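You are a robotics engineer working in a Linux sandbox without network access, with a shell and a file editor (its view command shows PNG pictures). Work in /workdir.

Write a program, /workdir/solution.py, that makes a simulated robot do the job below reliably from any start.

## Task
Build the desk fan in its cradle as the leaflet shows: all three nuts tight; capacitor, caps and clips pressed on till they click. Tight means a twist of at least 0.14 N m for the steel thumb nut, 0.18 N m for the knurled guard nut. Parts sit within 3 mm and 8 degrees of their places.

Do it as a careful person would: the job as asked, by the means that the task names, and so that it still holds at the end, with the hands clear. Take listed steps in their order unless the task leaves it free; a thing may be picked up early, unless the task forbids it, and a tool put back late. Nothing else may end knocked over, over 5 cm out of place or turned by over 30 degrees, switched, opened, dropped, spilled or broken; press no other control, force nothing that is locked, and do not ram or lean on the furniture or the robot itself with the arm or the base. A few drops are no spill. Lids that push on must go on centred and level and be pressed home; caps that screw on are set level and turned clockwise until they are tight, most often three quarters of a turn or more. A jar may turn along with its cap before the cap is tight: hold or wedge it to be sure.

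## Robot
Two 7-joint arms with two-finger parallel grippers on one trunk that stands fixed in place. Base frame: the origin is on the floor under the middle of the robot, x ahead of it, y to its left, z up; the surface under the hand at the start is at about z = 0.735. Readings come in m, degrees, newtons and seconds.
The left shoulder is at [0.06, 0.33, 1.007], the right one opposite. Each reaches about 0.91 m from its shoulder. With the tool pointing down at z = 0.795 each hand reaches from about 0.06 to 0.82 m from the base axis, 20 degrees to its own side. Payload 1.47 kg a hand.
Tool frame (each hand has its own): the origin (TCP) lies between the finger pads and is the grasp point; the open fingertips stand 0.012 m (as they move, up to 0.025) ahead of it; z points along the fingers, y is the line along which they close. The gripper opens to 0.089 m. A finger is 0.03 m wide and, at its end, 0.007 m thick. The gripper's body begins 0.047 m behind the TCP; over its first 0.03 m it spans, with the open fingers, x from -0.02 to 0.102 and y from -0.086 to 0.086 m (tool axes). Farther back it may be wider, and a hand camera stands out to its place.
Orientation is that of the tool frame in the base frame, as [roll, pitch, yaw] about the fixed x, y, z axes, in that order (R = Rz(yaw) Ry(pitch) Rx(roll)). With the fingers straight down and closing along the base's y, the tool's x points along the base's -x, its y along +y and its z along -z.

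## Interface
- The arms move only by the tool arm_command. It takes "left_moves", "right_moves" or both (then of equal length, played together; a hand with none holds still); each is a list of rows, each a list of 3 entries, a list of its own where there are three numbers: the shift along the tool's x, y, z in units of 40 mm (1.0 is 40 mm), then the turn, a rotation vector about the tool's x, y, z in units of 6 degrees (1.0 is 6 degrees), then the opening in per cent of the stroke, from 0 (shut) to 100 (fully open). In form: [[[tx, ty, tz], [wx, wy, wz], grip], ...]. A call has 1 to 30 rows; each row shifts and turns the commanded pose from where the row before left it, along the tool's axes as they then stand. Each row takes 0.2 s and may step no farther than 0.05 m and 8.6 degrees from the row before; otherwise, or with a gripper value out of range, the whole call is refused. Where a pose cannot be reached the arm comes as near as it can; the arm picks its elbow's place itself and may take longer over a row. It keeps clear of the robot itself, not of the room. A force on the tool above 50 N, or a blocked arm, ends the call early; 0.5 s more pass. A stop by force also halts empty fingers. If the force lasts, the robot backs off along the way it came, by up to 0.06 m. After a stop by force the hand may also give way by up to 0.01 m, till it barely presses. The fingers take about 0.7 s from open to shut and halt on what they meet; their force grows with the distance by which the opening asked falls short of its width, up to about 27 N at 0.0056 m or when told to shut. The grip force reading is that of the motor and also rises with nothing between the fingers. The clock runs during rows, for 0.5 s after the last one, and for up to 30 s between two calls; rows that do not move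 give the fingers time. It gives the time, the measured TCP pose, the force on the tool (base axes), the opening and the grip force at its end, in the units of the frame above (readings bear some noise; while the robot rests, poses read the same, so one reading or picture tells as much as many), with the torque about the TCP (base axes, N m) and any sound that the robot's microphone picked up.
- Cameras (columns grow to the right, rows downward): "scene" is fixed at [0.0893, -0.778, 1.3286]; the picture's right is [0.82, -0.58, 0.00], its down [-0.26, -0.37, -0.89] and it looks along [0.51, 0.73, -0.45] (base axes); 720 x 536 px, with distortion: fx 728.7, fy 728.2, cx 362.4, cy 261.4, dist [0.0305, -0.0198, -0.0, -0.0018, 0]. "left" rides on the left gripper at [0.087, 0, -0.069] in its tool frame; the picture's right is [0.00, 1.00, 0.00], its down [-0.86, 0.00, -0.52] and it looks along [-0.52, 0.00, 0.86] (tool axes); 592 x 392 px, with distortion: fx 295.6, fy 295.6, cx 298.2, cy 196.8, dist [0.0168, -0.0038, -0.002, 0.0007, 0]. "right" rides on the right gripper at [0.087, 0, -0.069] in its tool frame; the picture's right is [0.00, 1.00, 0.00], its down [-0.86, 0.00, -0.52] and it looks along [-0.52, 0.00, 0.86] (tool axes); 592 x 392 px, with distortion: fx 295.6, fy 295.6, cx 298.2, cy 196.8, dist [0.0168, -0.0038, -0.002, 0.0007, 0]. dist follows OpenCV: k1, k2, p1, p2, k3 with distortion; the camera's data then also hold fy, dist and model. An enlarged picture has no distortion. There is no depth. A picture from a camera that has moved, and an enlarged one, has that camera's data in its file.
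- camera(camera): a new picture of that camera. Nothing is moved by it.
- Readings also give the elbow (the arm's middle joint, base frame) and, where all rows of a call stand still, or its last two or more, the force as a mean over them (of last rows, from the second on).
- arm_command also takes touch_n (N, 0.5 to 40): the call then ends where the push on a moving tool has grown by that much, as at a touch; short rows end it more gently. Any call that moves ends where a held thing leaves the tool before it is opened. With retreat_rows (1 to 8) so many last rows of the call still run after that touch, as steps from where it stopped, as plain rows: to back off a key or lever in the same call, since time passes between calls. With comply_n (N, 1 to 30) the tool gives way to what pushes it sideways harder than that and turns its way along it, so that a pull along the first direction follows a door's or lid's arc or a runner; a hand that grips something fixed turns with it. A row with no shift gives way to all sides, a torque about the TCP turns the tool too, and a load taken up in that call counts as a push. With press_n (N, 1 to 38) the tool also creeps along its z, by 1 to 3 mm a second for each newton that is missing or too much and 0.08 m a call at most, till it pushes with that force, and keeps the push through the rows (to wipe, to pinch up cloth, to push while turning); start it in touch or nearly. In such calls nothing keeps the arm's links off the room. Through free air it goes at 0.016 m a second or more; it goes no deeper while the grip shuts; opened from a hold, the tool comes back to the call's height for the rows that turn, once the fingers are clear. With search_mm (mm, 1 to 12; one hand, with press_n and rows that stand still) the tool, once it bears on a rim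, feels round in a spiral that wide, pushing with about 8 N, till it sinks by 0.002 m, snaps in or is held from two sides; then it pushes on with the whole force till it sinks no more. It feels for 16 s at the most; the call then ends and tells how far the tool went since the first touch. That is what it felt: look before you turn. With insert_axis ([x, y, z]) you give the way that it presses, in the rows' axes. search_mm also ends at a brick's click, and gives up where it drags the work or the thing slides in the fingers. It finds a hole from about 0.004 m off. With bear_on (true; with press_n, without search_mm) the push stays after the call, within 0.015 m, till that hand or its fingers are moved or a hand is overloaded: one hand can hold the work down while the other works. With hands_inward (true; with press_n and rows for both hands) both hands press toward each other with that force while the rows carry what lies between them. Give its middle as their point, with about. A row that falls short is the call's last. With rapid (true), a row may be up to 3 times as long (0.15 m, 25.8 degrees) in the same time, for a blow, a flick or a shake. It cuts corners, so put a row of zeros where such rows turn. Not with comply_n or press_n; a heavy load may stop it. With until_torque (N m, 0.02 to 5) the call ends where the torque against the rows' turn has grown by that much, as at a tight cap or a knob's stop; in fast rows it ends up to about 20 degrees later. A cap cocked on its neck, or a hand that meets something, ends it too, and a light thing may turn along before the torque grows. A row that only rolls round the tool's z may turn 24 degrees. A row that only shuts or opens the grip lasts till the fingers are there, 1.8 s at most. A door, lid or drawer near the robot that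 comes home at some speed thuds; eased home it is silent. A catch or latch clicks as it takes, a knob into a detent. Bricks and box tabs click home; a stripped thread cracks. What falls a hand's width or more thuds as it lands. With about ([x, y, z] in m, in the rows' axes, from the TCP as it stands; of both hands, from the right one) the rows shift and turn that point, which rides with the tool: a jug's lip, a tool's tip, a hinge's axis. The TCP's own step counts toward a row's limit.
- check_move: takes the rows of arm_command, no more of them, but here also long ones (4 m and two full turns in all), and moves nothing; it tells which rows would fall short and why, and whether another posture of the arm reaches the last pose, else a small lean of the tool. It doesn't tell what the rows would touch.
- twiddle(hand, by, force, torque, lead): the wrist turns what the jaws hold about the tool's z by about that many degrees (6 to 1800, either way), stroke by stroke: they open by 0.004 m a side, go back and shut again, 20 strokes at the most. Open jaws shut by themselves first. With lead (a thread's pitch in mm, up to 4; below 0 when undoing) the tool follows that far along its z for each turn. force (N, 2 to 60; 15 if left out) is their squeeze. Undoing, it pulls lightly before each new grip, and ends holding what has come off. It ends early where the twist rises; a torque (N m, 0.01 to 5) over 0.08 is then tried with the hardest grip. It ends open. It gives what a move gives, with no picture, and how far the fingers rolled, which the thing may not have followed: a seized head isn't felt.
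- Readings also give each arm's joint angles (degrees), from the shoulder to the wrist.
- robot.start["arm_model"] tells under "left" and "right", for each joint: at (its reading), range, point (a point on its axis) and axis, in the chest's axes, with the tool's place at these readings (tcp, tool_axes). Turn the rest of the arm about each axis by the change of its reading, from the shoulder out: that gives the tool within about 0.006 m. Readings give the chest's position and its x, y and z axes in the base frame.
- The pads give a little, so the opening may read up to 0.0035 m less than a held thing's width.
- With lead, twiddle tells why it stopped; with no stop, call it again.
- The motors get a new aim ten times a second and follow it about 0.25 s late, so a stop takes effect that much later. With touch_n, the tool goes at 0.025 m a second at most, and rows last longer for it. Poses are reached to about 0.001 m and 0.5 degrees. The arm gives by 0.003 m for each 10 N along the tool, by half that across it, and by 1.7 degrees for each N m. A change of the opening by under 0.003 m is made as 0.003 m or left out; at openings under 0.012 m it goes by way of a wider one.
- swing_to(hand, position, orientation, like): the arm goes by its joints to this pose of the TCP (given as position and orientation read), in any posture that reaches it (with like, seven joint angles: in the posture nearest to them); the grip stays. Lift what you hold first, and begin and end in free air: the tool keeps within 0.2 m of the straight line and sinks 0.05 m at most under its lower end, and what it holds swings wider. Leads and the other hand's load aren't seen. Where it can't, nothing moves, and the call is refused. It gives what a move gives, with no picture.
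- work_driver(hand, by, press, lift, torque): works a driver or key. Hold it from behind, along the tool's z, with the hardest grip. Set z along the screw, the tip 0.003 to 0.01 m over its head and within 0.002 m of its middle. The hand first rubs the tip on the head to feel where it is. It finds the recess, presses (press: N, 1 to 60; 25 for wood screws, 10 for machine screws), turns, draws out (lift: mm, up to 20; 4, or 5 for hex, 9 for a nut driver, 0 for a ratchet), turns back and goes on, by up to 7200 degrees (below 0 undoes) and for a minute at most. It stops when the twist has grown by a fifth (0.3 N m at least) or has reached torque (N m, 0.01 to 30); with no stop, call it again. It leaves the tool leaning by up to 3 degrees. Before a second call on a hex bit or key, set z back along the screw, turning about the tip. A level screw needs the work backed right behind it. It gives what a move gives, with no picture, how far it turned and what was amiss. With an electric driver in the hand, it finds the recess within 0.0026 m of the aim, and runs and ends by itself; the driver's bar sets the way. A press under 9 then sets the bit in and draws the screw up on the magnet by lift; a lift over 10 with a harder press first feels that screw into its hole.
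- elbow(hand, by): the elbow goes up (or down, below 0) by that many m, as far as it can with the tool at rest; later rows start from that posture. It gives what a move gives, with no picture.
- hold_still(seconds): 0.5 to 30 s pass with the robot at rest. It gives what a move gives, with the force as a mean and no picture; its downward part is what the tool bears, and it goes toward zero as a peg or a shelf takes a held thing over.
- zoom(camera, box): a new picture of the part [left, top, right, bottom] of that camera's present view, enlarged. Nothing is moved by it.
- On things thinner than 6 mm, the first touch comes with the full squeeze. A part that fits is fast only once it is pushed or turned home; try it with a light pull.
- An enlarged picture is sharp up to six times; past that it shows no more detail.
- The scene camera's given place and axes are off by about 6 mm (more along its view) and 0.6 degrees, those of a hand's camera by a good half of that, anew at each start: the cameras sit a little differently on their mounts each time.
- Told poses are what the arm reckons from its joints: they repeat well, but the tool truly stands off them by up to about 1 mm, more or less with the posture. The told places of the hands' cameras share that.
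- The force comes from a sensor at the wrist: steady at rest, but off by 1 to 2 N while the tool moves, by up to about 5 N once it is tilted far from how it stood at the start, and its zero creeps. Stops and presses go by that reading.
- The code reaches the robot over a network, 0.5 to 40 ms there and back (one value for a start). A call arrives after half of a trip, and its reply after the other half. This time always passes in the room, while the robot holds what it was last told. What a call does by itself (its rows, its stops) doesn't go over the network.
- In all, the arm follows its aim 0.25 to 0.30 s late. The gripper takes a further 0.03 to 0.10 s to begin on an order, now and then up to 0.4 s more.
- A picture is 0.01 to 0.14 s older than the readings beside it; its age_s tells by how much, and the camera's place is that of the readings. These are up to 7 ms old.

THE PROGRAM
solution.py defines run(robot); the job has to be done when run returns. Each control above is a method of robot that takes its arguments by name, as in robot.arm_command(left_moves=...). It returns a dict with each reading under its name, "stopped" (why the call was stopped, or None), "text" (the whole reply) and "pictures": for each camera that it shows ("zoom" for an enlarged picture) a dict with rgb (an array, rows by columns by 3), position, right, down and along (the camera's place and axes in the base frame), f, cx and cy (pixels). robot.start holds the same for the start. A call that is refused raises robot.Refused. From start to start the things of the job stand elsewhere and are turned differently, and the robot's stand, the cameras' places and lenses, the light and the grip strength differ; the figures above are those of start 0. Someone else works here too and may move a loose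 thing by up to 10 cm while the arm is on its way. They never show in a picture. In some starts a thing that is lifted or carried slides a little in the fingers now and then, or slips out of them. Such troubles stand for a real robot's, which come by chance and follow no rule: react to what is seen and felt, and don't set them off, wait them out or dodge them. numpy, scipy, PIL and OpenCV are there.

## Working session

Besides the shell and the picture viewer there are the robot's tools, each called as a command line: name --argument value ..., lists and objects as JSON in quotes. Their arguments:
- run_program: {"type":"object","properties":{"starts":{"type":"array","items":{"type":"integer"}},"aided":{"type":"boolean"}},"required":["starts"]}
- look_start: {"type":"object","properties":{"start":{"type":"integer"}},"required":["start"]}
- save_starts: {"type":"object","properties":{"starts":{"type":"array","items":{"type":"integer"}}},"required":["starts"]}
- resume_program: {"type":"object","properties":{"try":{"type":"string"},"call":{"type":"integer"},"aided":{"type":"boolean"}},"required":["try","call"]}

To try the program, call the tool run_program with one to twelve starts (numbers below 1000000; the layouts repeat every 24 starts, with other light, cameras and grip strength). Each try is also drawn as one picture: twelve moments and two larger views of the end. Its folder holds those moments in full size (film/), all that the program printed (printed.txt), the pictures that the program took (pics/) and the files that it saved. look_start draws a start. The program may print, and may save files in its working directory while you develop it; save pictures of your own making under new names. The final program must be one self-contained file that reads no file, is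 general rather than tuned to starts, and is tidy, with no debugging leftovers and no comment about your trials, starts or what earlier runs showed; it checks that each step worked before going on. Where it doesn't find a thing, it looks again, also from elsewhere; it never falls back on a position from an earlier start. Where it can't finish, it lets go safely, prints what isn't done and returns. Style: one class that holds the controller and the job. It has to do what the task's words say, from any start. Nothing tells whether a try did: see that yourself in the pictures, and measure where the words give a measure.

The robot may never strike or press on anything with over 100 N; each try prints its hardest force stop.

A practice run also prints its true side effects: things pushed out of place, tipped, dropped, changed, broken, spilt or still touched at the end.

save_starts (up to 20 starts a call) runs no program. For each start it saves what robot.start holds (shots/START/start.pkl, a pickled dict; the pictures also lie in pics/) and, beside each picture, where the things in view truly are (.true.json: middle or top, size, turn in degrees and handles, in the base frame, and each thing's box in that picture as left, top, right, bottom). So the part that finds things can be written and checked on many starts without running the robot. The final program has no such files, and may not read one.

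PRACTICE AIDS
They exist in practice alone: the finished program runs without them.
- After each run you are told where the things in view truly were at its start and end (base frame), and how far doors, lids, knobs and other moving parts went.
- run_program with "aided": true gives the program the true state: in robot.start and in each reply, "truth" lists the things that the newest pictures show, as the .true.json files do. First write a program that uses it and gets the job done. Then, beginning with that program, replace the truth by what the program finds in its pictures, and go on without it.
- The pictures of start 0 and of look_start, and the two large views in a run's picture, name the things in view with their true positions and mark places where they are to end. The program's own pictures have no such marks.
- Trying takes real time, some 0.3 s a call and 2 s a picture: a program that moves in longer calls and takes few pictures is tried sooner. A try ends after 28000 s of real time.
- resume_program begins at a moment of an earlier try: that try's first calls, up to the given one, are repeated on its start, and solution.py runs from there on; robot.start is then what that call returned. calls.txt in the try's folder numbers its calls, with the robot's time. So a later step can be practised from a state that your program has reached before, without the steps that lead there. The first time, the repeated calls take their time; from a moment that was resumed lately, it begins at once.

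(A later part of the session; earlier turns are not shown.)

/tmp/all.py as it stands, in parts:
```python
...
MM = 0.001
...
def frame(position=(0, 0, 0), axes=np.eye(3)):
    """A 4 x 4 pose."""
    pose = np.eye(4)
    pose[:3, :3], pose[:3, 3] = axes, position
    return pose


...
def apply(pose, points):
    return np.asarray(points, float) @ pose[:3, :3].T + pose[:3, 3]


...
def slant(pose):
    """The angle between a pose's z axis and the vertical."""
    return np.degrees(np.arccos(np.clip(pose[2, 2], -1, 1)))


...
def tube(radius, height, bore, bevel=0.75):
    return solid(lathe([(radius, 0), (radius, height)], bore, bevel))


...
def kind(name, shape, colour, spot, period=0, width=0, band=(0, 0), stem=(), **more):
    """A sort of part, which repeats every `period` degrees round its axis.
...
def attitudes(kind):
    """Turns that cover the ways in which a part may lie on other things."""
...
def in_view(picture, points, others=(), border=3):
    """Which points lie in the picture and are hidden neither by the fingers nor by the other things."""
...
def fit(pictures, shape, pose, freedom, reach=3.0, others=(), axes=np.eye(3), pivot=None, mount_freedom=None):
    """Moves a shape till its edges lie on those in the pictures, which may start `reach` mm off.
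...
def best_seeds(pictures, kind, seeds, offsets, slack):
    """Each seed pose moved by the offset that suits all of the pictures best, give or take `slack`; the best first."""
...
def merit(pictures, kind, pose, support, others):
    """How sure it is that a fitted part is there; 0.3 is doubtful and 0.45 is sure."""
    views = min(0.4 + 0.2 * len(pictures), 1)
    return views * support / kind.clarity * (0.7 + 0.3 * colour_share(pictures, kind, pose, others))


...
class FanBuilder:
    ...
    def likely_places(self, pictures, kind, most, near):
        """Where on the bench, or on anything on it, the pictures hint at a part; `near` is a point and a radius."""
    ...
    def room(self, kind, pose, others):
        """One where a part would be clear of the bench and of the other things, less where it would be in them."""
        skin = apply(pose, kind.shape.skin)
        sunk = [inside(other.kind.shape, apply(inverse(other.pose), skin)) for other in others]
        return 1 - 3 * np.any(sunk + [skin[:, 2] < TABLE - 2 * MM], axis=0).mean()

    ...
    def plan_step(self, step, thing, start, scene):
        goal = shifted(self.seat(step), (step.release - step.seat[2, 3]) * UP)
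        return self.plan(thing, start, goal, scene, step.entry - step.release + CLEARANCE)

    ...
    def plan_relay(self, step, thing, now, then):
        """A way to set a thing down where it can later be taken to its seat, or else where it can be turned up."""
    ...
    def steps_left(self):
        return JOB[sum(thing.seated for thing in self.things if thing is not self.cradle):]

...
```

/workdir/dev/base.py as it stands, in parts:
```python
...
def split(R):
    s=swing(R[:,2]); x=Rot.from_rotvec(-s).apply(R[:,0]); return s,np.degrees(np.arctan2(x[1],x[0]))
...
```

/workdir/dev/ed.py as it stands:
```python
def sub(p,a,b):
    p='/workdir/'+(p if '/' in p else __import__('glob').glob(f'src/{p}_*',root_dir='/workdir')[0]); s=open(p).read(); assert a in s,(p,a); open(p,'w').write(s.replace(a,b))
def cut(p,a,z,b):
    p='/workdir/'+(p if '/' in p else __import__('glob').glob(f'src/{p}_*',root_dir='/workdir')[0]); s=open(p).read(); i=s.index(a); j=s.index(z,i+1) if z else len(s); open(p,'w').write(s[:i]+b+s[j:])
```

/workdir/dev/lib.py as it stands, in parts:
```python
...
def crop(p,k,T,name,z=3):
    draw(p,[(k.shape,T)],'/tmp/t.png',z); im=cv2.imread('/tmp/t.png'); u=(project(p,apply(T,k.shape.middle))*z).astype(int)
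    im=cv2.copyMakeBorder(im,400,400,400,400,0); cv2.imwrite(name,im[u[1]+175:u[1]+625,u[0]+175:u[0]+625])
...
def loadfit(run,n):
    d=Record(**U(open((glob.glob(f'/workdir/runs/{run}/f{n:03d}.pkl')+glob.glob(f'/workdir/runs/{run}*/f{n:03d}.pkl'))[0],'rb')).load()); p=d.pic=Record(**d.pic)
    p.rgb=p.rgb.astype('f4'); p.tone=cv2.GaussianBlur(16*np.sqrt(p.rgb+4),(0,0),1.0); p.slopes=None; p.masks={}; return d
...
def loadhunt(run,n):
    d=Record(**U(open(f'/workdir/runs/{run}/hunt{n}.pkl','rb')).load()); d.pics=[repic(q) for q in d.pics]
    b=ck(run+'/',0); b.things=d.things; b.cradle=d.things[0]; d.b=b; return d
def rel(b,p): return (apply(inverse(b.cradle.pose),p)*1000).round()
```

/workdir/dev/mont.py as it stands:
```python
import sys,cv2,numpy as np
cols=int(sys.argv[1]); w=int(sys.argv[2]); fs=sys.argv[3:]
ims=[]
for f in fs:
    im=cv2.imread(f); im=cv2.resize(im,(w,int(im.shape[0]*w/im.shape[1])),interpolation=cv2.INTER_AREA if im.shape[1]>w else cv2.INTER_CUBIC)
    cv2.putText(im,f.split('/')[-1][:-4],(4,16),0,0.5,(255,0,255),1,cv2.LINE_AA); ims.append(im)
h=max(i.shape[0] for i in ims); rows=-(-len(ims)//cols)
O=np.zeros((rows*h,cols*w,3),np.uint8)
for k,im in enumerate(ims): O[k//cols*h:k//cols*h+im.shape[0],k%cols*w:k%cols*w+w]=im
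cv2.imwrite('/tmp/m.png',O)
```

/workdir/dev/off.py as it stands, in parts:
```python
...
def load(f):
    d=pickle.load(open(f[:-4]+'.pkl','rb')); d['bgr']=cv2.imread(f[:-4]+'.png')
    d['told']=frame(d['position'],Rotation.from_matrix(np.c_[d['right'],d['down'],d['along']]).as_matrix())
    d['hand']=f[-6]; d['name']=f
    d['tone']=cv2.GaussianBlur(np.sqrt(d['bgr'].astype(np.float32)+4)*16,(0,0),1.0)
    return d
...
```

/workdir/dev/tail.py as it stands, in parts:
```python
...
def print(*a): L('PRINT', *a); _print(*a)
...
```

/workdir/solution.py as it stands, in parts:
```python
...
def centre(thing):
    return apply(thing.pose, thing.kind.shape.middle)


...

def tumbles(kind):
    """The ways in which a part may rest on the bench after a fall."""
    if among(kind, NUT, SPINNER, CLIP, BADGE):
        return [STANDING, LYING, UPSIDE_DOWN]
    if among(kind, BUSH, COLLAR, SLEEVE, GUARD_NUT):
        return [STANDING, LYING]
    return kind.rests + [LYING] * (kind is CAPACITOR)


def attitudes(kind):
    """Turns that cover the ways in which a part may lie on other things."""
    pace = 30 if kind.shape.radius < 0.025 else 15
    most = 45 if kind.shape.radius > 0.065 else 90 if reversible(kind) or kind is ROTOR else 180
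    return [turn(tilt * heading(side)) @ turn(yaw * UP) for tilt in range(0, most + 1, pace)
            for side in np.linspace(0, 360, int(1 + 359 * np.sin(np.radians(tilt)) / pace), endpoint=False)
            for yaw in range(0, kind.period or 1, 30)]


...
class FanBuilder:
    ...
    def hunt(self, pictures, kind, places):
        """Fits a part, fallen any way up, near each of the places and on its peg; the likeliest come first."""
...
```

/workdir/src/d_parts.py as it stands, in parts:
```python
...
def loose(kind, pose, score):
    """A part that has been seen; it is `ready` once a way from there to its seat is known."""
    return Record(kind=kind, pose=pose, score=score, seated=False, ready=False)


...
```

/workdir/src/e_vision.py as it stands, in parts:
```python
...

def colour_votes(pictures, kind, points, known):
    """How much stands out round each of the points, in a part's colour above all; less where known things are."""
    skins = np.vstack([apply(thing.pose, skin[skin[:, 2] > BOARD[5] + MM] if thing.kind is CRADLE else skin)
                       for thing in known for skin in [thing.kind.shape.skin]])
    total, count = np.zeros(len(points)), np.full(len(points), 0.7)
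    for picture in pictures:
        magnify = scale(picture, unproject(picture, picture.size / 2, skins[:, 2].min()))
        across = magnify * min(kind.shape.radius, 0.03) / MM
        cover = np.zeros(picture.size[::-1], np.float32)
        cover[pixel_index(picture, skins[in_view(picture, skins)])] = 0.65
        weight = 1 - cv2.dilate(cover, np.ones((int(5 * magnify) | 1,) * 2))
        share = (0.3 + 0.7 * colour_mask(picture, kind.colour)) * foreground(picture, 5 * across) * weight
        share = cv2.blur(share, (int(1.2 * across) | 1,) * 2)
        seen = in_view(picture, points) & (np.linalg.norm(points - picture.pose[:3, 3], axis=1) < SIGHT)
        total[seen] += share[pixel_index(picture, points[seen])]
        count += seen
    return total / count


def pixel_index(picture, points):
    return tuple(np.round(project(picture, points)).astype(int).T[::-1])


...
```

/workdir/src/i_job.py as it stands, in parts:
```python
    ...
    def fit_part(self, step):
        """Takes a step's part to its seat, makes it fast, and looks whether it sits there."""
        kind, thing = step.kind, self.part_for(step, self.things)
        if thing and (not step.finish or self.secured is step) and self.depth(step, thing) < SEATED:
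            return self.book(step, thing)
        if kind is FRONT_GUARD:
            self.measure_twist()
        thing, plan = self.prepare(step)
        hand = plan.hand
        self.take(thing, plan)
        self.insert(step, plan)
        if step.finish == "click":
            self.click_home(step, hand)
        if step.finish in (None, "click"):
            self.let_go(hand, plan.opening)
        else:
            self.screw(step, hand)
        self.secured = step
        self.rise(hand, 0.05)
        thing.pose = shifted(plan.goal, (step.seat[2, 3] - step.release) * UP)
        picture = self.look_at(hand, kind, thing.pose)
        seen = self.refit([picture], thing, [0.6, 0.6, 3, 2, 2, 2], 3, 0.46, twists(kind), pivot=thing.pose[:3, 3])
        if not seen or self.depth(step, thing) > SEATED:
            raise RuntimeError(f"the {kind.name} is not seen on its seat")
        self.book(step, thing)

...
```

View /tmp/m.png

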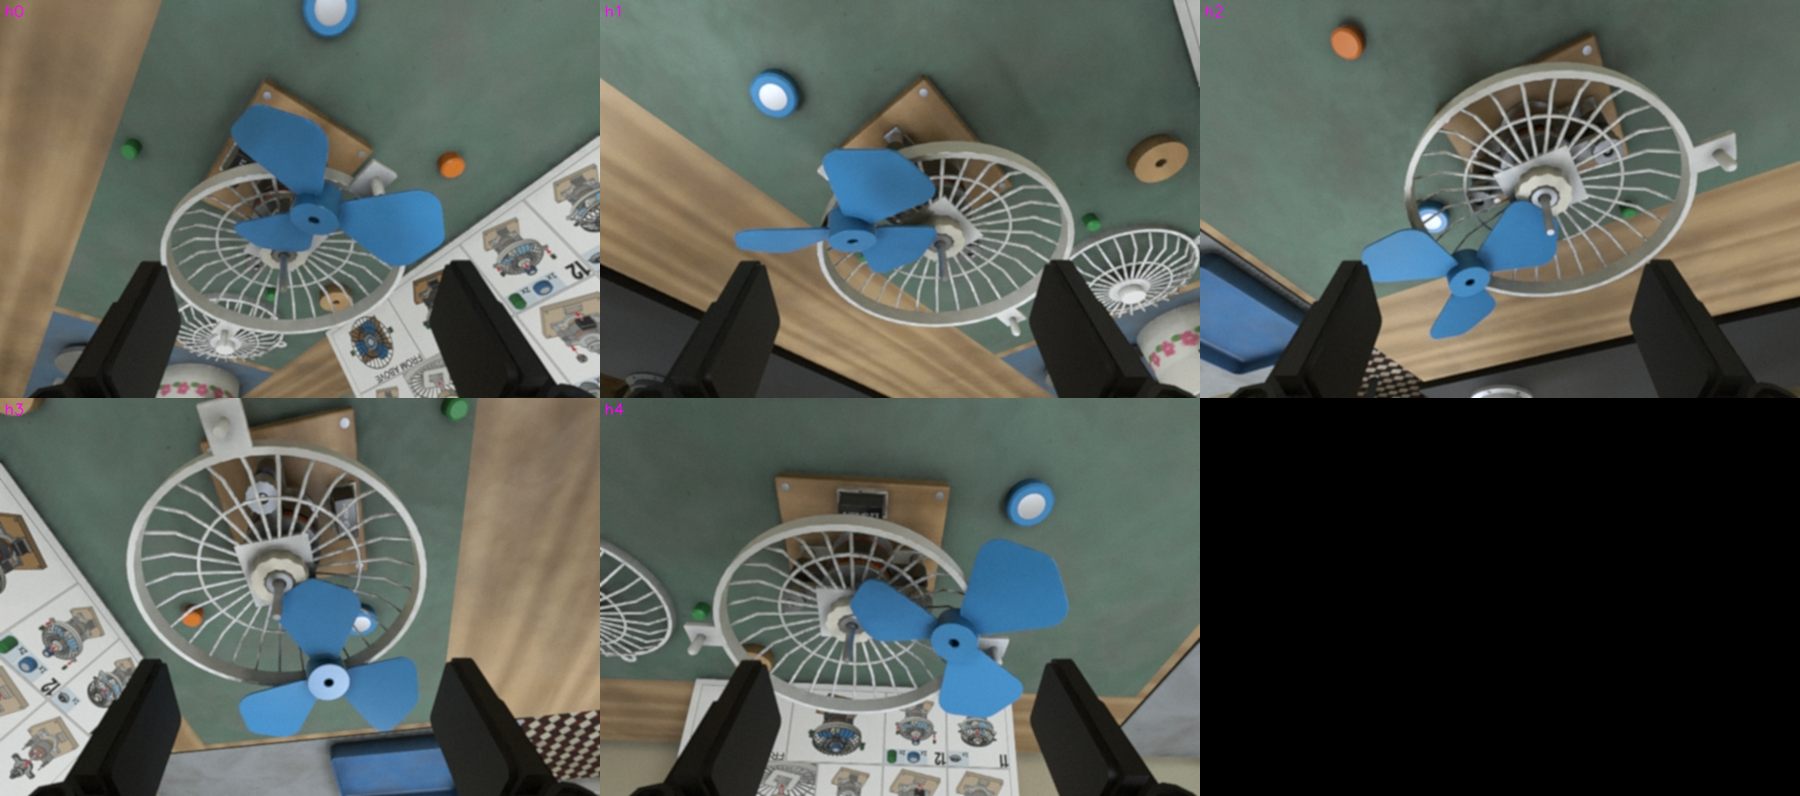

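```bash
cd /workdir; cat > /tmp/t1.py <<'E'
exec(open('/workdir/dev/lib.py').read())
d=loadhunt('027_start46',3); kind=d.kind; b=d.b
k=d.pics[0].size[0]/600
px=np.array([(314,219),(852-600,241),(1470-1200,282),(329,682-398),(954-600,643-398)])*k
A=np.zeros((3,3));r=np.zeros(3)
for p,u in zip(d.pics,px):
    e=p.pose[:3,3]; v=p.pose[:3,:3]@np.r_[(u-p.centre)/p.focal,1]; v/=np.linalg.norm(v); M=np.eye(3)-np.outer(v,v); A+=M; r+=M@e
top=np.linalg.solve(A,r); print('top',rel(b,top))
spot=kind.spot.mean(0); pace=kind.shape.radius/11; print(pace,kind.shape.radius,len(attitudes(kind)))
leans=[frame(top-axes@spot,axes) for axes in attitudes(kind)]
g=pace*np.array(list(product(range(-1,2),repeat=3)))
others=b.others(Record(pose=leans[0]))
for seed in best_seeds(d.pics,kind,leans,g,0.6*pace)[:6]:
    pose,s=fit(d.pics,kind.shape,seed,[4,4,4,20,20,20],1.1*pace/MM,others)
    print(rel(b,apply(pose,spot)),round(slant(seed)),round(slant(pose)),round(s,2),round(b.room(kind,pose,others),2),round(merit(d.pics,kind,pose,s,others),2))
for place in d.places:
    print('place',rel(b,place),np.linalg.norm(place-top))
    reach = min(kind.shape.radius, max(0.025, 0.65 * kind.shape.radius))
    grid = pace * np.array(list(product(range(-int(reach / pace), int(reach / pace) + 1), repeat=3))); grid=grid[np.linalg.norm(grid, axis=1) <= reach]
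    leans=[frame(place-axes@spot,axes) for axes in attitudes(kind)]
    views = [picture for picture in d.pics if in_view(picture, apply(leans[0], [spot]))[0]]; print(len(views))
    for seed in best_seeds(views,kind,leans,grid,0.6*pace)[:6]:
        pose,s=fit(views,kind.shape,seed,[4,4,4,20,20,20],1.1*pace/MM,others)
        print(rel(b,apply(seed,spot)),rel(b,apply(pose,spot)),round(slant(seed)),round(slant(pose)),round(s,2),round(b.room(kind,pose,others),2),round(merit(d.pics,kind,pose,s,others),2))
E
OMP_NUM_THREADS=1 python3 /tmp/t1.py
```

```text
top [ 63.  20. 143.]
0.0063708312573078655 0.07007914383038652 148
[ 64.  19. 141.] 15 19 0.45 1.0 0.45
[ 64.  19. 141.] 15 19 0.45 1.0 0.45
[ 64.  19. 141.] 30 19 0.45 1.0 0.45
[ 64.  19. 141.] 30 19 0.45 1.0 0.45
[ 64.  19. 141.] 30 22 0.24 1.0 0.24
[ 62.  20. 141.] 45 44 0.18 0.99 0.18
place [ 88.  68. 125.] 0.05692150038073601
5
[ 69.  30. 138.] [ 70.  32. 140.] 45 44 0.15 0.97 0.14
[ 69.  30. 138.] [ 69.  32. 140.] 45 40 0.13 0.98 0.12
[ 69.  30. 138.] [ 70.  32. 139.] 45 44 0.13 0.98 0.13
[ 69.  30. 138.] [ 66.  28. 139.] 30 29 0.11 0.97 0.1
[ 69.  30. 138.] [ 66.  29. 137.] 30 32 0.11 0.98 0.1
[ 69.  30. 138.] [ 69.  30. 141.] 45 42 0.12 0.98 0.12
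place [ 96. -28. 141.] 0.057886578820287804
5
[ 71.   4. 141.] [ 69.   7. 142.] 45 46 0.12 0.98 0.12
[ 71.   4. 141.] [ 71.   7. 139.] 45 45 0.12 0.99 0.11
[ 71.   4. 141.] [ 70.   6. 142.] 45 45 0.12 0.98 0.12
[ 64. -15. 154.] [ 61. -17. 153.] 45 48 0.11 0.99 0.1
[ 71.   4. 141.] [ 71.   7. 142.] 45 45 0.11 0.99 0.1
[ 71.   4. 141.] [ 70.   7. 141.] 45 49 0.1 1.0 0.1
```

```bash
cd /workdir; grep -H "hunt[0-9]* \(propeller\|rear guard\|front guard\|stator\|end bell\|rotor\)\|RETRIEVE \(propeller\|rear guard\|front guard\|stator\|end bell\|rotor\)" runs/*/log.txt | grep -v 027_start46 | sed 's/runs.//; s/.log.txt//; s/array//g' | cut -c1-150 | head -70
```

```text
022_start11:  hunt36 stator 5 7s 0.25 [-13.  34.  34.] s0; 0.20 [-387.  323.   18.] s0; 0.20 [-253. -285.    4.] s13
022_start11:  hunt37 stator 5 8s 0.55 [-290.   91.   20.] s0; 0.09 [-396.  165.   23.] s62
022_start11:  RETRIEVE stator (([-290.,   91.,   20.]), 0, 0.55) TRUE (([-289.,   91.,   19.]), 0, -129.0)
022_start12:  hunt3 stator 5 21s 0.19 [260. 311.  28.] s18; 0.13 [48. 44. 34.] s0; 0.12 [-62. 178.  18.] s0
022_start12:  hunt4 stator 16 29s 0.21 [ 60.   8. 131.] s94; 0.16 [-38.  37.  41.] s64; 0.15 [48. 37. 33.] s0
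022_start12:  hunt5 stator 16 28s 0.19 [ 5. 36. 68.] s76; 0.15 [-43.  10. 120.] s78; 0.15 [-46. -28.  34.] s0
022_start12:  hunt6 stator 5 11s 0.53 [-148.  262.   19.] s0; 0.09 [-208.  192.   17.] s0
022_start12:  RETRIEVE stator (([-148.,  262.,   19.]), 0, 0.53) TRUE (([-147.,  262.,   19.]), 0, 161.0)
022_start12:  hunt24 rotor 5 12s 0.29 [-399. -165.   20.] s43; 0.22 [-155. -195.   17.] s90; 0.18 [  23. -203.   17.] s90
022_start12:  hunt25 rotor 3 2s 0.12 [-400. -166.   17.] s90
022_start12:  hunt26 rotor 3 3s 0.20 [-152. -195.   16.] s90
022_start12:  hunt27 rotor 16 5s 0.25 [-143. -193.   17.] s90; 0.20 [ 169. -194.   17.] s90; 0.15 [-389.  142.   17.] s90
022_start12:  hunt28 rotor 3 3s 0.19 [-142. -193.   17.] s90
022_start12:  hunt29 rotor 16 5s 0.27 [ 174. -195.   62.] s94; 0.25 [ -23. -198.   17.] s90; 0.18 [ -23. -107.   27.] s12
022_start12:  hunt30 rotor 1 1s 0.28 [ 173. -195.   17.] s90; 0.17 [ 222. -293.   17.] s90
022_start12:  hunt31 rotor 3 3s 0.18 [ -24. -198.   18.] s90
022_start12:  RETRIEVE rotor None TRUE (([ -25., -140.,   18.]), 90, 90.0)
022_start12:  hunt33 stator 5 25s 0.17 [-0.  1. 51.] s2; 0.14 [-80. 179.  18.] s0; 0.14 [-188.  159.   33.] s72
022_start12:  hunt34 stator 5 12s 0.39 [-133.  142.   19.] s0
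022_start12:  RETRIEVE stator (([-133.,  142.,   19.]), 0, 0.39) TRUE (([-133.,  143.,   19.]), 180, 169.0)
022_start12:  hunt52 end bell 5 11s 0.27 [-353.   42.   37.] s25; 0.23 [-426.  126.   20.] s0; 0.14 [-434.   16.   20.] s0
022_start12:  hunt53 end bell 5 13s 0.14 [-281.  131.    6.] s48; 0.06 [-355.   41.   20.] s0
022_start12:  hunt54 end bell 5 16s 0.10 [-428.  121.   19.] s129
022_start12:  hunt55 end bell 16 13s 0.38 [-289.  129.   10.] s161; 0.26 [-401.   92.   38.] s62; 0.25 [-420. -205.    3.] s108
022_start12:  hunt56 end bell 5 18s 0.49 [-297.  126.   21.] s0; 0.08 [-420.  128.   19.] s0
022_start12:  RETRIEVE end bell (([-297.,  126.,   21.]), 0, 0.49) TRUE (([-297.,  127.,   20.]), 0, -100.0)
022_start3:  hunt3 stator 5 21s 0.19 [-125.  122.   17.] s0; 0.15 [ 0.  1. 50.] s2
022_start3:  hunt4 stator 5 14s 0.51 [-118.  115.   19.] s0
022_start3:  RETRIEVE stator (([-118.,  115.,   19.]), 0, 0.51) TRUE {}
022_start3:  hunt5 front guard 5 25s 0.41 [-398.  228.   29.] s4
022_start3:  hunt6 front guard 5 11s 0.40 [-399.  228.   29.] s4
022_start3:  RETRIEVE front guard (([-399.,  228.,   29.]), 4, 0.4) TRUE {}
022_start5:  hunt5 stator 5 27s 0.37 [-74. 159.  17.] s0; 0.20 [ 0.  1. 55.] s6; 0.16 [-55.  12.  -0.] s75
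022_start5:  hunt6 stator 5 13s 0.56 [-74. 161.  19.] s0
022_start5:  RETRIEVE stator (([-74., 161.,  19.]), 0, 0.56) TRUE (([-74., 162.,  19.]), 0, -44.0)
023_start27:  hunt42 rear guard 5 9s 0.64 [ 251. -116.   24.] s0
023_start27:  hunt43 rear guard 5 12s 0.61 [ 251. -116.   24.] s0
023_start27:  RETRIEVE rear guard (([ 251., -116.,   24.]), 0, 0.61) TRUE (([ 252., -117.,   22.]), 0, -89.0)
023_start27:  hunt44 rear guard 5 15s 0.14 [ -1.   1. 122.] s5
023_start27:  hunt45 rear guard 16 15s 0.16 [ -9. -26. 170.] s47; 0.10 [-105.    0.   22.] s0
023_start27:  hunt46 rear guard 16 9s 0.14 [  1.   1. 126.] s8; 0.08 [-408.  159.   22.] s0
023_start27:  RETRIEVE rear guard None TRUE (([-16.,  14., 123.]), 37, -86.0)
023_start27:  hunt50 front guard 5 5s 0.42 [-242.  -89.   20.] s0
023_start27:  hunt51 front guard 5 14s 0.55 [-241.  -90.   20.] s0
023_start27:  RETRIEVE front guard (([-241.,  -90.,   20.]), 0, 0.55) TRUE (([-241.,  -90.,   19.]), 0, -5.0)
023_start27:  hunt52 propeller 5 9s 0.60 [171.  34.  11.] s0; 0.20 [  1.   2. 125.] s4
023_start27:  hunt53 propeller 5 10s 0.52 [171.  34.  11.] s0
023_start27:  RETRIEVE propeller (([171.,  34.,  11.]), 0, 0.52) TRUE (([162.,  33.,   9.]), 0, -88.0)
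023_start34:  hunt1 rotor 5 4s 0.53 [80. 94. 17.] s90; 0.32 [  1.  -0. 102.] s4
023_start34:  hunt2 rotor 5 8s 0.43 [80. 93. 18.] s90; 0.04 [ 0.  0. 81.] s0
023_start34:  RETRIEVE rotor (([80., 93., 18.]), 90, 0.43) TRUE (([80., 94., 18.]), 90, -38.0)
023_start34:  hunt9 rear guard 5 13s 0.59 [154.  -2.  24.] s0; 0.14 [  2.  -3. 119.] s5
023_start34:  hunt10 rear guard 5 14s 0.67 [154.  -2.  24.] s0; 0.18 [ 50.   3. 164.] s49
023_start34:  RETRIEVE rear guard (([154.,  -2.,  24.]), 0, 0.67) TRUE (([154.,  -2.,  23.]), 0, -110.0)
023_start34:  hunt19 front guard 5 15s 0.32 [ -0.  -0. 137.] s1; 0.13 [  11. -142.  142.] s31
023_start34:  hunt20 front guard 5 13s 0.59 [-293. -135.   21.] s0
023_start34:  RETRIEVE front guard (([-293., -135.,   21.]), 0, 0.59) TRUE (([-293., -135.,   20.]), 0, 10.0)
023_start35:  hunt9 end bell 5 18s 0.24 [-14.   2. 175.] s128; 0.19 [ 1.  0. 90.] s1; 0.14 [ 71. 130.  20.] s0
023_start35:  hunt10 end bell 5 21s 0.22 [ 1. -0. 85.] s1; 0.10 [ -6. -21. 173.] s119; 0.08 [-47. -55.  36.] s0
023_start35:  hunt11 end bell 16 13s 0.39 [ 56. 159.  20.] s129; 0.25 [ 1.  1. 89.] s1; 0.17 [-425.  -77.   41.] s119
023_start35:  hunt12 end bell 5 22s 0.27 [ 56. 159.  20.] s128
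023_start35:  hunt13 end bell 5 19s 0.21 [-0. -0. 36.] s0; -0.07 [-62.  36.  -2.] s100
023_start35:  hunt14 end bell 16 17s 0.36 [ 56. 159.  19.] s130; 0.30 [-131. -219.   45.] s105; 0.24 [-0. -0. 92.] s6
023_start35:  hunt15 end bell 3 13s 0.21 [-133. -237.   21.] s0
023_start35:  RETRIEVE end bell None TRUE (([ 57., 159.,  19.]), 129, -156.0)
023_start35:  hunt17 end bell 5 16s 0.38 [ 56. 159.  20.] s129; 0.12 [14. 47. 35.] s0; 0.12 [ -5.  62. 131.] s47
023_start35:  hunt18 end bell 5 24s 0.34 [ 56. 159.  20.] s128
023_start35:  hunt19 end bell 16 16s 0.37 [ 56. 159.  20.] s129; 0.24 [ 1.  1. 87.] s2; 0.17 [-408.  -97.   19.] s0
023_start35:  hunt20 end bell 5 22s 0.21 [-0. -0. 36.] s0; -0.05 [-66.  39.  -2.] s87
023_start35:  hunt21 end bell 16 17s 0.36 [ 57. 159.  19.] s130; 0.32 [-138. -218.   47.] s103; 0.25 [ 0. -1. 94.] s6
```

```bash
cd /workdir; cat > /tmp/t1.py <<'E'
exec(open('/workdir/dev/lib.py').read())
src=open('/workdir/src/e_vision.py').read(); a=src.index('def colour_votes'); z=src.index('def pixel_index'); base=src[a:z]
cases=[('027_start46',3,(63,20,135)),('027_start46',4,(63,20,135)),('023_start27',44,(-16,14,123)),('023_start27',45,(-16,14,123)),('023_start27',42,(251,-116,22)),('023_start27',52,(171,34,9)),('023_start34',9,(154,-2,23)),('023_start34',20,(-293,-135,20)),('022_start3',5,(-399,228,29)),('022_start12',3,(-148,262,19)),('022_start12',4,(-148,262,19)),('022_start5',5,(-74,161,19)),('023_start35',11,(57,159,19)),('022_start12',55,(-297,126,21)),('023_start34',1,(80,94,18))]
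for run,n,true in cases:
    d=loadhunt(run,n); b=d.b; b.cradle=b.things[0]; out=[]
    T=apply(b.cradle.pose,np.array(true)*MM)
    for f in (0,1.0,1.4):
        exec(base if not f else base.replace('int(1.2 * across)',f'int(max(1.2*across,{f}*magnify*kind.shape.radius/MM))'))
        pl=b.likely_places(d.pics,d.kind,2,(T,0.15) if len(d.pics)<10 else (T,1.0))
        out.append([round(np.linalg.norm(p-T)*1000) for p in pl])
    print(run,n,d.kind.name,round(d.kind.shape.radius*1000),len(d.pics),out)
E
OMP_NUM_THREADS=1 timeout 570 python3 /tmp/t1.py
```

```text
027_start46 3 propeller 70 5 [[52, 59], [52, 49], [56, 46]]
027_start46 4 propeller 70 16 [[507, 58], [59, 507], [56, 526]]
023_start27 44 rear guard 106 5 [[96, 91], [75, 88], [76, 52]]
023_start27 45 rear guard 106 16 [[89, 68], [239, 48], [30, 50]]
023_start27 42 rear guard 106 5 [[21, 93], [17, 35], [35, 35]]
023_start27 52 propeller 70 5 [[47, 37], [40, 28], [11, 41]]
023_start34 9 rear guard 106 5 [[19, 34], [21, 35], [23, 36]]
023_start34 20 front guard 107 5 [[11, 41], [6, 42], [19, 40]]
022_start3 5 front guard 107 5 [[8, 43], [8, 43], [24, 47]]
022_start12 3 stator 57 5 [[118, 154], [118, 155], [113, 24]]
022_start12 4 stator 57 16 [[317, 5], [5, 86], [21, 66]]
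022_start5 5 stator 57 5 [[121, 97], [121, 86], [92, 136]]
023_start35 11 end bell 60 16 [[543, 502], [525, 547], [551, 525]]
022_start12 55 end bell 60 16 [[24, 111], [12, 128], [24, 127]]
023_start34 1 rotor 60 5 [[30, 168], [170, 31], [170, 27]]
```

```bash
cd /workdir; grep -n -A4 "def hunt" runs/027_start43/solution.py | cut -c1-160; cat > /tmp/e.py <<'E'
exec(open('/workdir/dev/ed.py').read())
sub('g','reach = min(kind.shape.radius, max(0.025, 0.65 * kind.shape.radius))','reach = kind.shape.radius if broad(kind) else min(kind.shape.radius, 0.03)')
sub('d','most = 45 if kind.shape.radius > 0.065 else','most = 45 if broad(kind) else')
sub('d','''def tumbles(kind):''','''def broad(kind):
    """Whether a part is a guard or the propeller, which show far from their middles and never rest on edge."""
    return kind.shape.radius > 0.065


def tumbles(kind):''')
E
python3 /tmp/e.py; cat > /tmp/t1.py <<'E'
exec(open('/workdir/dev/lib.py').read())
cases=[('027_start46',3,(63,20,135)),('027_start46',4,(63,20,135)),('023_start27',44,(-16,14,123)),('023_start27',45,(-16,14,123)),('023_start27',42,(251,-116,22)),('023_start27',52,(171,34,9)),('023_start34',19,(-293,-135,20))]
for run,n,true in cases:
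    d=loadhunt(run,n); b=d.b; t0=time.time()
    out=b.hunt(d.pics,d.kind,d.places)
    print(run,n,d.kind.name,true,len(d.pics),round(time.time()-t0),[(round(float(t.score),2),rel(d.b,centre(t)).tolist(),round(slant(t.pose))) for t in out[:3]],flush=True)
    if n in(3,44): pickle.dump(out[0].pose,open(f'/tmp/pose{n}.pkl','wb'))
E
OMP_NUM_THREADS=1 timeout 570 python3 /tmp/t1.py
```

```text
1203:    def hunt(self, pictures, kind, places):
1204-        """Fits a part, fallen any way up, near each of the places and on its peg; the likeliest come first."""
1205-        spot, pace = kind.spot.mean(0), max(2.5 * MM, kind.shape.radius / 11)
1206-        reach = min(kind.shape.radius, 0.025)
1207-        grid = pace * np.array(list(product(range(-int(reach / pace), int(reach / pace) + 1), repeat=3)))
027_start46 3 propeller (63, 20, 135) 5 24 [(0.45, [66.0, 19.0, 135.0], 19), (-0.05, [43.0, 12.0, 10.0], 0)]
027_start46 4 propeller (63, 20, 135) 16 15 [(0.44, [66.0, 19.0, 135.0], 19), (0.1, [-396.0, 91.0, 10.0], 0), (-0.04, [33.0, -3.0, 10.0], 0)]
023_start27 44 rear guard (-16, 14, 123) 5 44 [(0.26, [-16.0, 14.0, 123.0], 35)]
023_start27 45 rear guard (-16, 14, 123) 16 37 [(0.13, [-2.0, 3.0, 114.0], 6), (0.12, [-114.0, -46.0, 38.0], 0)]
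023_start27 42 rear guard (251, -116, 22) 5 32 [(0.54, [251.0, -116.0, 24.0], 0)]
023_start27 52 propeller (171, 34, 9) 5 16 [(0.6, [171.0, 34.0, 11.0], 0), (0.2, [1.0, 2.0, 125.0], 4)]
023_start34 19 front guard (-293, -135, 20) 5 31 [(0.27, [-0.0, -0.0, 137.0], 1), (0.12, [-23.0, -141.0, 172.0], 29)]
```

```bash
cd /workdir; cat > /tmp/t1.py <<'E'
exec(open('/workdir/dev/lib.py').read())
d=loadhunt('027_start46',3); b=d.b; t=loose(d.kind,pickle.load(open('/tmp/pose3.pkl','rb')),.45); b.things.append(t)
step=b.steps_left()[0]; t0=time.time(); p=b.plan_step(step,t,t.pose,b.things); print(step.kind.name,p and (p.hand,p.cost,p.way.tilt,p.way.offset),time.time()-t0)
p=b.plan_relay(step,t,b.things,b.things); print(p and (p.hand,p.cost,p.way.tilt,p.way.offset),time.time()-t0)
E
OMP_NUM_THREADS=1 timeout 570 python3 /tmp/t1.py; sed -i 's/3, 0.46, twists(kind)/3, 0.45, twists(kind)/' src/i_job.py; grep -n "GUARD_NUT = " src/d_parts.py; grep -h "fit_part guard nut" runs/02[4-7]*/log.txt | cut -c1-130
```

```text
propeller ('left', np.float64(2.566051471513194), 0, 0) 0.01728987693786621
('left', np.float64(2.492745561288264), 0, 0) 0.0696709156036377
135:GUARD_NUT = kind("guard nut", tube(17.6, 11, 9.4), "white", (13.5, 10), 0, 36, (2, 11), tilt=12)
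  fit135 fit_part guard nut sup 0.39 col 0.95 d [-0.4 -0.3  1. ] [ 1.2 -0.2 -0. ] at [-0.3  0.4 99.5] slant 1.25
  fit119 fit_part guard nut sup 0.37 col 0.00 d [-0.1 -0.2  1.1] [ 1.  -0.7 -0. ] at [-0.2  0.1 99.6] slant 1.19
  fit113 fit_part guard nut sup 0.35 col 1.00 d [ 0.5 -0.1  1.2] [0.9 0.1 0. ] at [-0.1 -0.5 99.7] slant 0.89
  fit117 fit_part guard nut sup 0.37 col 1.00 d [-0.  -0.3  0.8] [ 1.2 -0.5  0. ] at [-0.3  0.  99.3] slant 1.34
  fit141 fit_part guard nut sup 0.36 col 1.00 d [-0.1 -0.3  1.5] [ 0.8 -0.4  0. ] at [ -0.3   0.1 100. ] slant 0.93
  fit102 fit_part guard nut sup 0.39 col 0.95 d [0.1 0.  3.1] [-0.3  0.1 -0. ] at [  0.   -0.1 101.6] slant 0.35
  fit131 fit_part guard nut sup 0.40 col 1.00 d [-0.2  0.   3. ] [-0.3 -1.3  0. ] at [  0.    0.2 101.5] slant 1.37
  fit114 fit_part guard nut sup 0.38 col 1.00 d [ 0.  -0.2  2. ] [ 0.6 -0.3  0. ] at [ -0.2  -0.  100.5] slant 0.68
  fit92 fit_part guard nut sup 0.38 col 1.00 d [ 0.  -0.1  2.5] [0.2 0.  0. ] at [ -0.1  -0.  101. ] slant 0.23
  fit167 fit_part guard nut sup 0.40 col 0.90 d [0.8 0.2 2.6] [-0.2 -0.1 -0. ] at [  0.2  -0.8 101.1] slant 0.21
  fit187 fit_part guard nut sup 0.40 col 1.00 d [0.4 0.1 3.1] [-0.1 -0.5  0. ] at [  0.1  -0.4 101.6] slant 0.51
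  fit177 fit_part guard nut sup 0.39 col 1.00 d [ 0.1 -0.2  1.6] [1.1 0.  0. ] at [ -0.2  -0.1 100.1] slant 1.07
  fit110 fit_part guard nut sup 0.38 col 1.00 d [0.2 0.2 2.9] [-0.2  0.3 -0. ] at [  0.2  -0.2 101.4] slant 0.31
  fit136 fit_part guard nut sup 0.33 col 0.95 d [ 0.2 -0.   0.7] [0.5 0.1 0. ] at [-0.  -0.2 99.2] slant 0.51
```

```bash
cd /workdir; grep -H "fit_part guard nut" runs/02[4-7]*/log.txt | awk '{print $1,$2,$(NF-2)}'; cat > /tmp/t1.py <<'E'
exec(open('/workdir/dev/lib.py').read())
import re
i=0
for f in sorted(glob.glob('/workdir/runs/02[5-7]*/log.txt')):
    for m in re.finditer(r'fit(\d+) fit_part guard nut.*at \[(.*)\]',open(f).read()):
        if float(m[2].split()[2])>101.3 or i==0:
            d=loadfit(f.split('/')[-2],int(m[1])); crop(d.pic,d.kind,d.out,f'/tmp/g{i}.png',1); i+=1
E
python3 /tmp/t1.py; python3 dev/mont.py 3 450 /tmp/g[0-4].png
```

```text
runs/025_start26/log.txt: fit135 99.5]
runs/025_start33/log.txt: fit119 99.6]
runs/025_start37/log.txt: fit113 99.7]
runs/026_start38/log.txt: fit117 99.3]
runs/026_start39/log.txt: fit141 ]
runs/026_start41/log.txt: fit102 101.6]
runs/026_start42/log.txt: fit131 101.5]
runs/027_start28/log.txt: fit114 100.5]
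runs/027_start29/log.txt: fit92 ]
runs/027_start31/log.txt: fit167 101.1]
runs/027_start43/log.txt: fit187 101.6]
runs/027_start44/log.txt: fit177 100.1]
runs/027_start45/log.txt: fit110 101.4]
runs/027_start46/log.txt: fit136 99.2]
```

View /tmp/m.png

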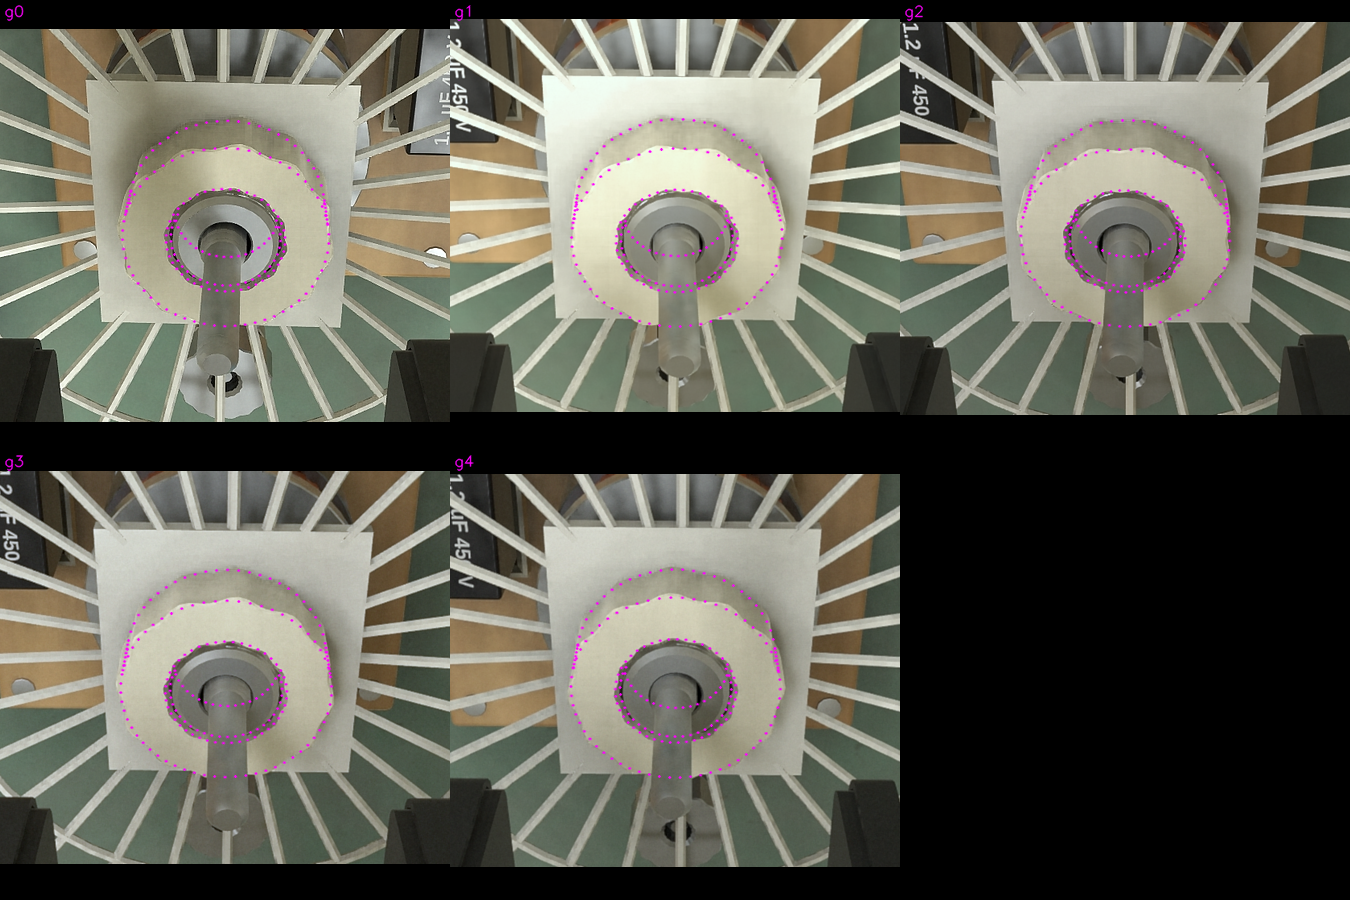

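```bash
cd /workdir; cat > /tmp/t1.py <<'E'
exec(open('/workdir/dev/lib.py').read())
import re
D=[];E=[]
for f in sorted(glob.glob('/workdir/runs/02[5-7]*/log.txt')):
    for m in re.finditer(r'fit(\d+) fit_part guard nut.*at \[(.*)\]',open(f).read()): D.append(loadfit(f.split('/')[-2],int(m[1])))
for r,h,bore,bev in ((17.6,11,9.4,.75),(17.8,11,9.4,.75),(17.8,11,9.7,.75),(17.6,11,9.7,.75),(17.6,11,9.7,0),(17.6,11,10,0),(17.8,11,10,0),(17.8,11,10.3,0),(18,11,10,0)):
    sh=tube(r,h,bore,bev); R=[fit([d.pic],sh,d.pose,[0.6,0.6,3,2,2,2],3,d.others,pivot=d.pose[:3,3]) for d in D]
    print(r,h,bore,bev,np.array([(o-d.pose)[2,3]*1000 for (o,s),d in zip(R,D)]).round(1),np.array([s for o,s in R]).min().round(2),np.mean([s for o,s in R]).round(2))
E
OMP_NUM_THREADS=1 python3 /tmp/t1.py
```

```text
17.6 11 9.4 0.75 [1.  1.1 1.2 0.8 1.5 3.1 3.  2.  2.5 2.6 3.1 1.6 2.9 0.7] 0.34 0.38
17.8 11 9.4 0.75 [0.9 0.9 1.1 0.7 1.4 3.  2.9 2.  2.4 2.4 2.9 1.5 2.8 0.6] 0.35 0.4
17.8 11 9.7 0.75 [0.4 0.4 0.9 0.2 1.  2.6 2.5 1.5 1.8 2.  2.6 1.  2.5 0.3] 0.33 0.37
17.6 11 9.7 0.75 [0.6 0.7 0.7 0.3 1.  2.9 2.7 1.4 2.  2.2 2.8 1.1 2.6 0.4] 0.31 0.35
17.6 11 9.7 0 [0.8 1.2 1.5 0.9 1.6 3.2 3.1 2.1 2.6 2.3 2.9 1.6 2.8 1.2] 0.29 0.34
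17.6 11 10 0 [1.3 1.4 1.6 1.  1.7 3.3 3.1 2.4 2.7 2.7 3.2 1.8 3.1 1.2] 0.32 0.36
17.8 11 10 0 [0.7 1.2 1.5 0.9 1.6 3.1 3.1 2.2 2.6 2.5 3.1 1.6 3.1 1.1] 0.32 0.37
17.8 11 10.3 0 [0.7 0.9 1.1 0.7 1.3 2.7 2.6 1.8 2.2 2.2 2.7 1.4 2.7 0.7] 0.33 0.37
18 11 10 0 [0.4 1.1 1.5 0.9 1.3 3.  3.  1.9 2.4 2.3 2.9 1.3 2.6 1.1] 0.32 0.38
```

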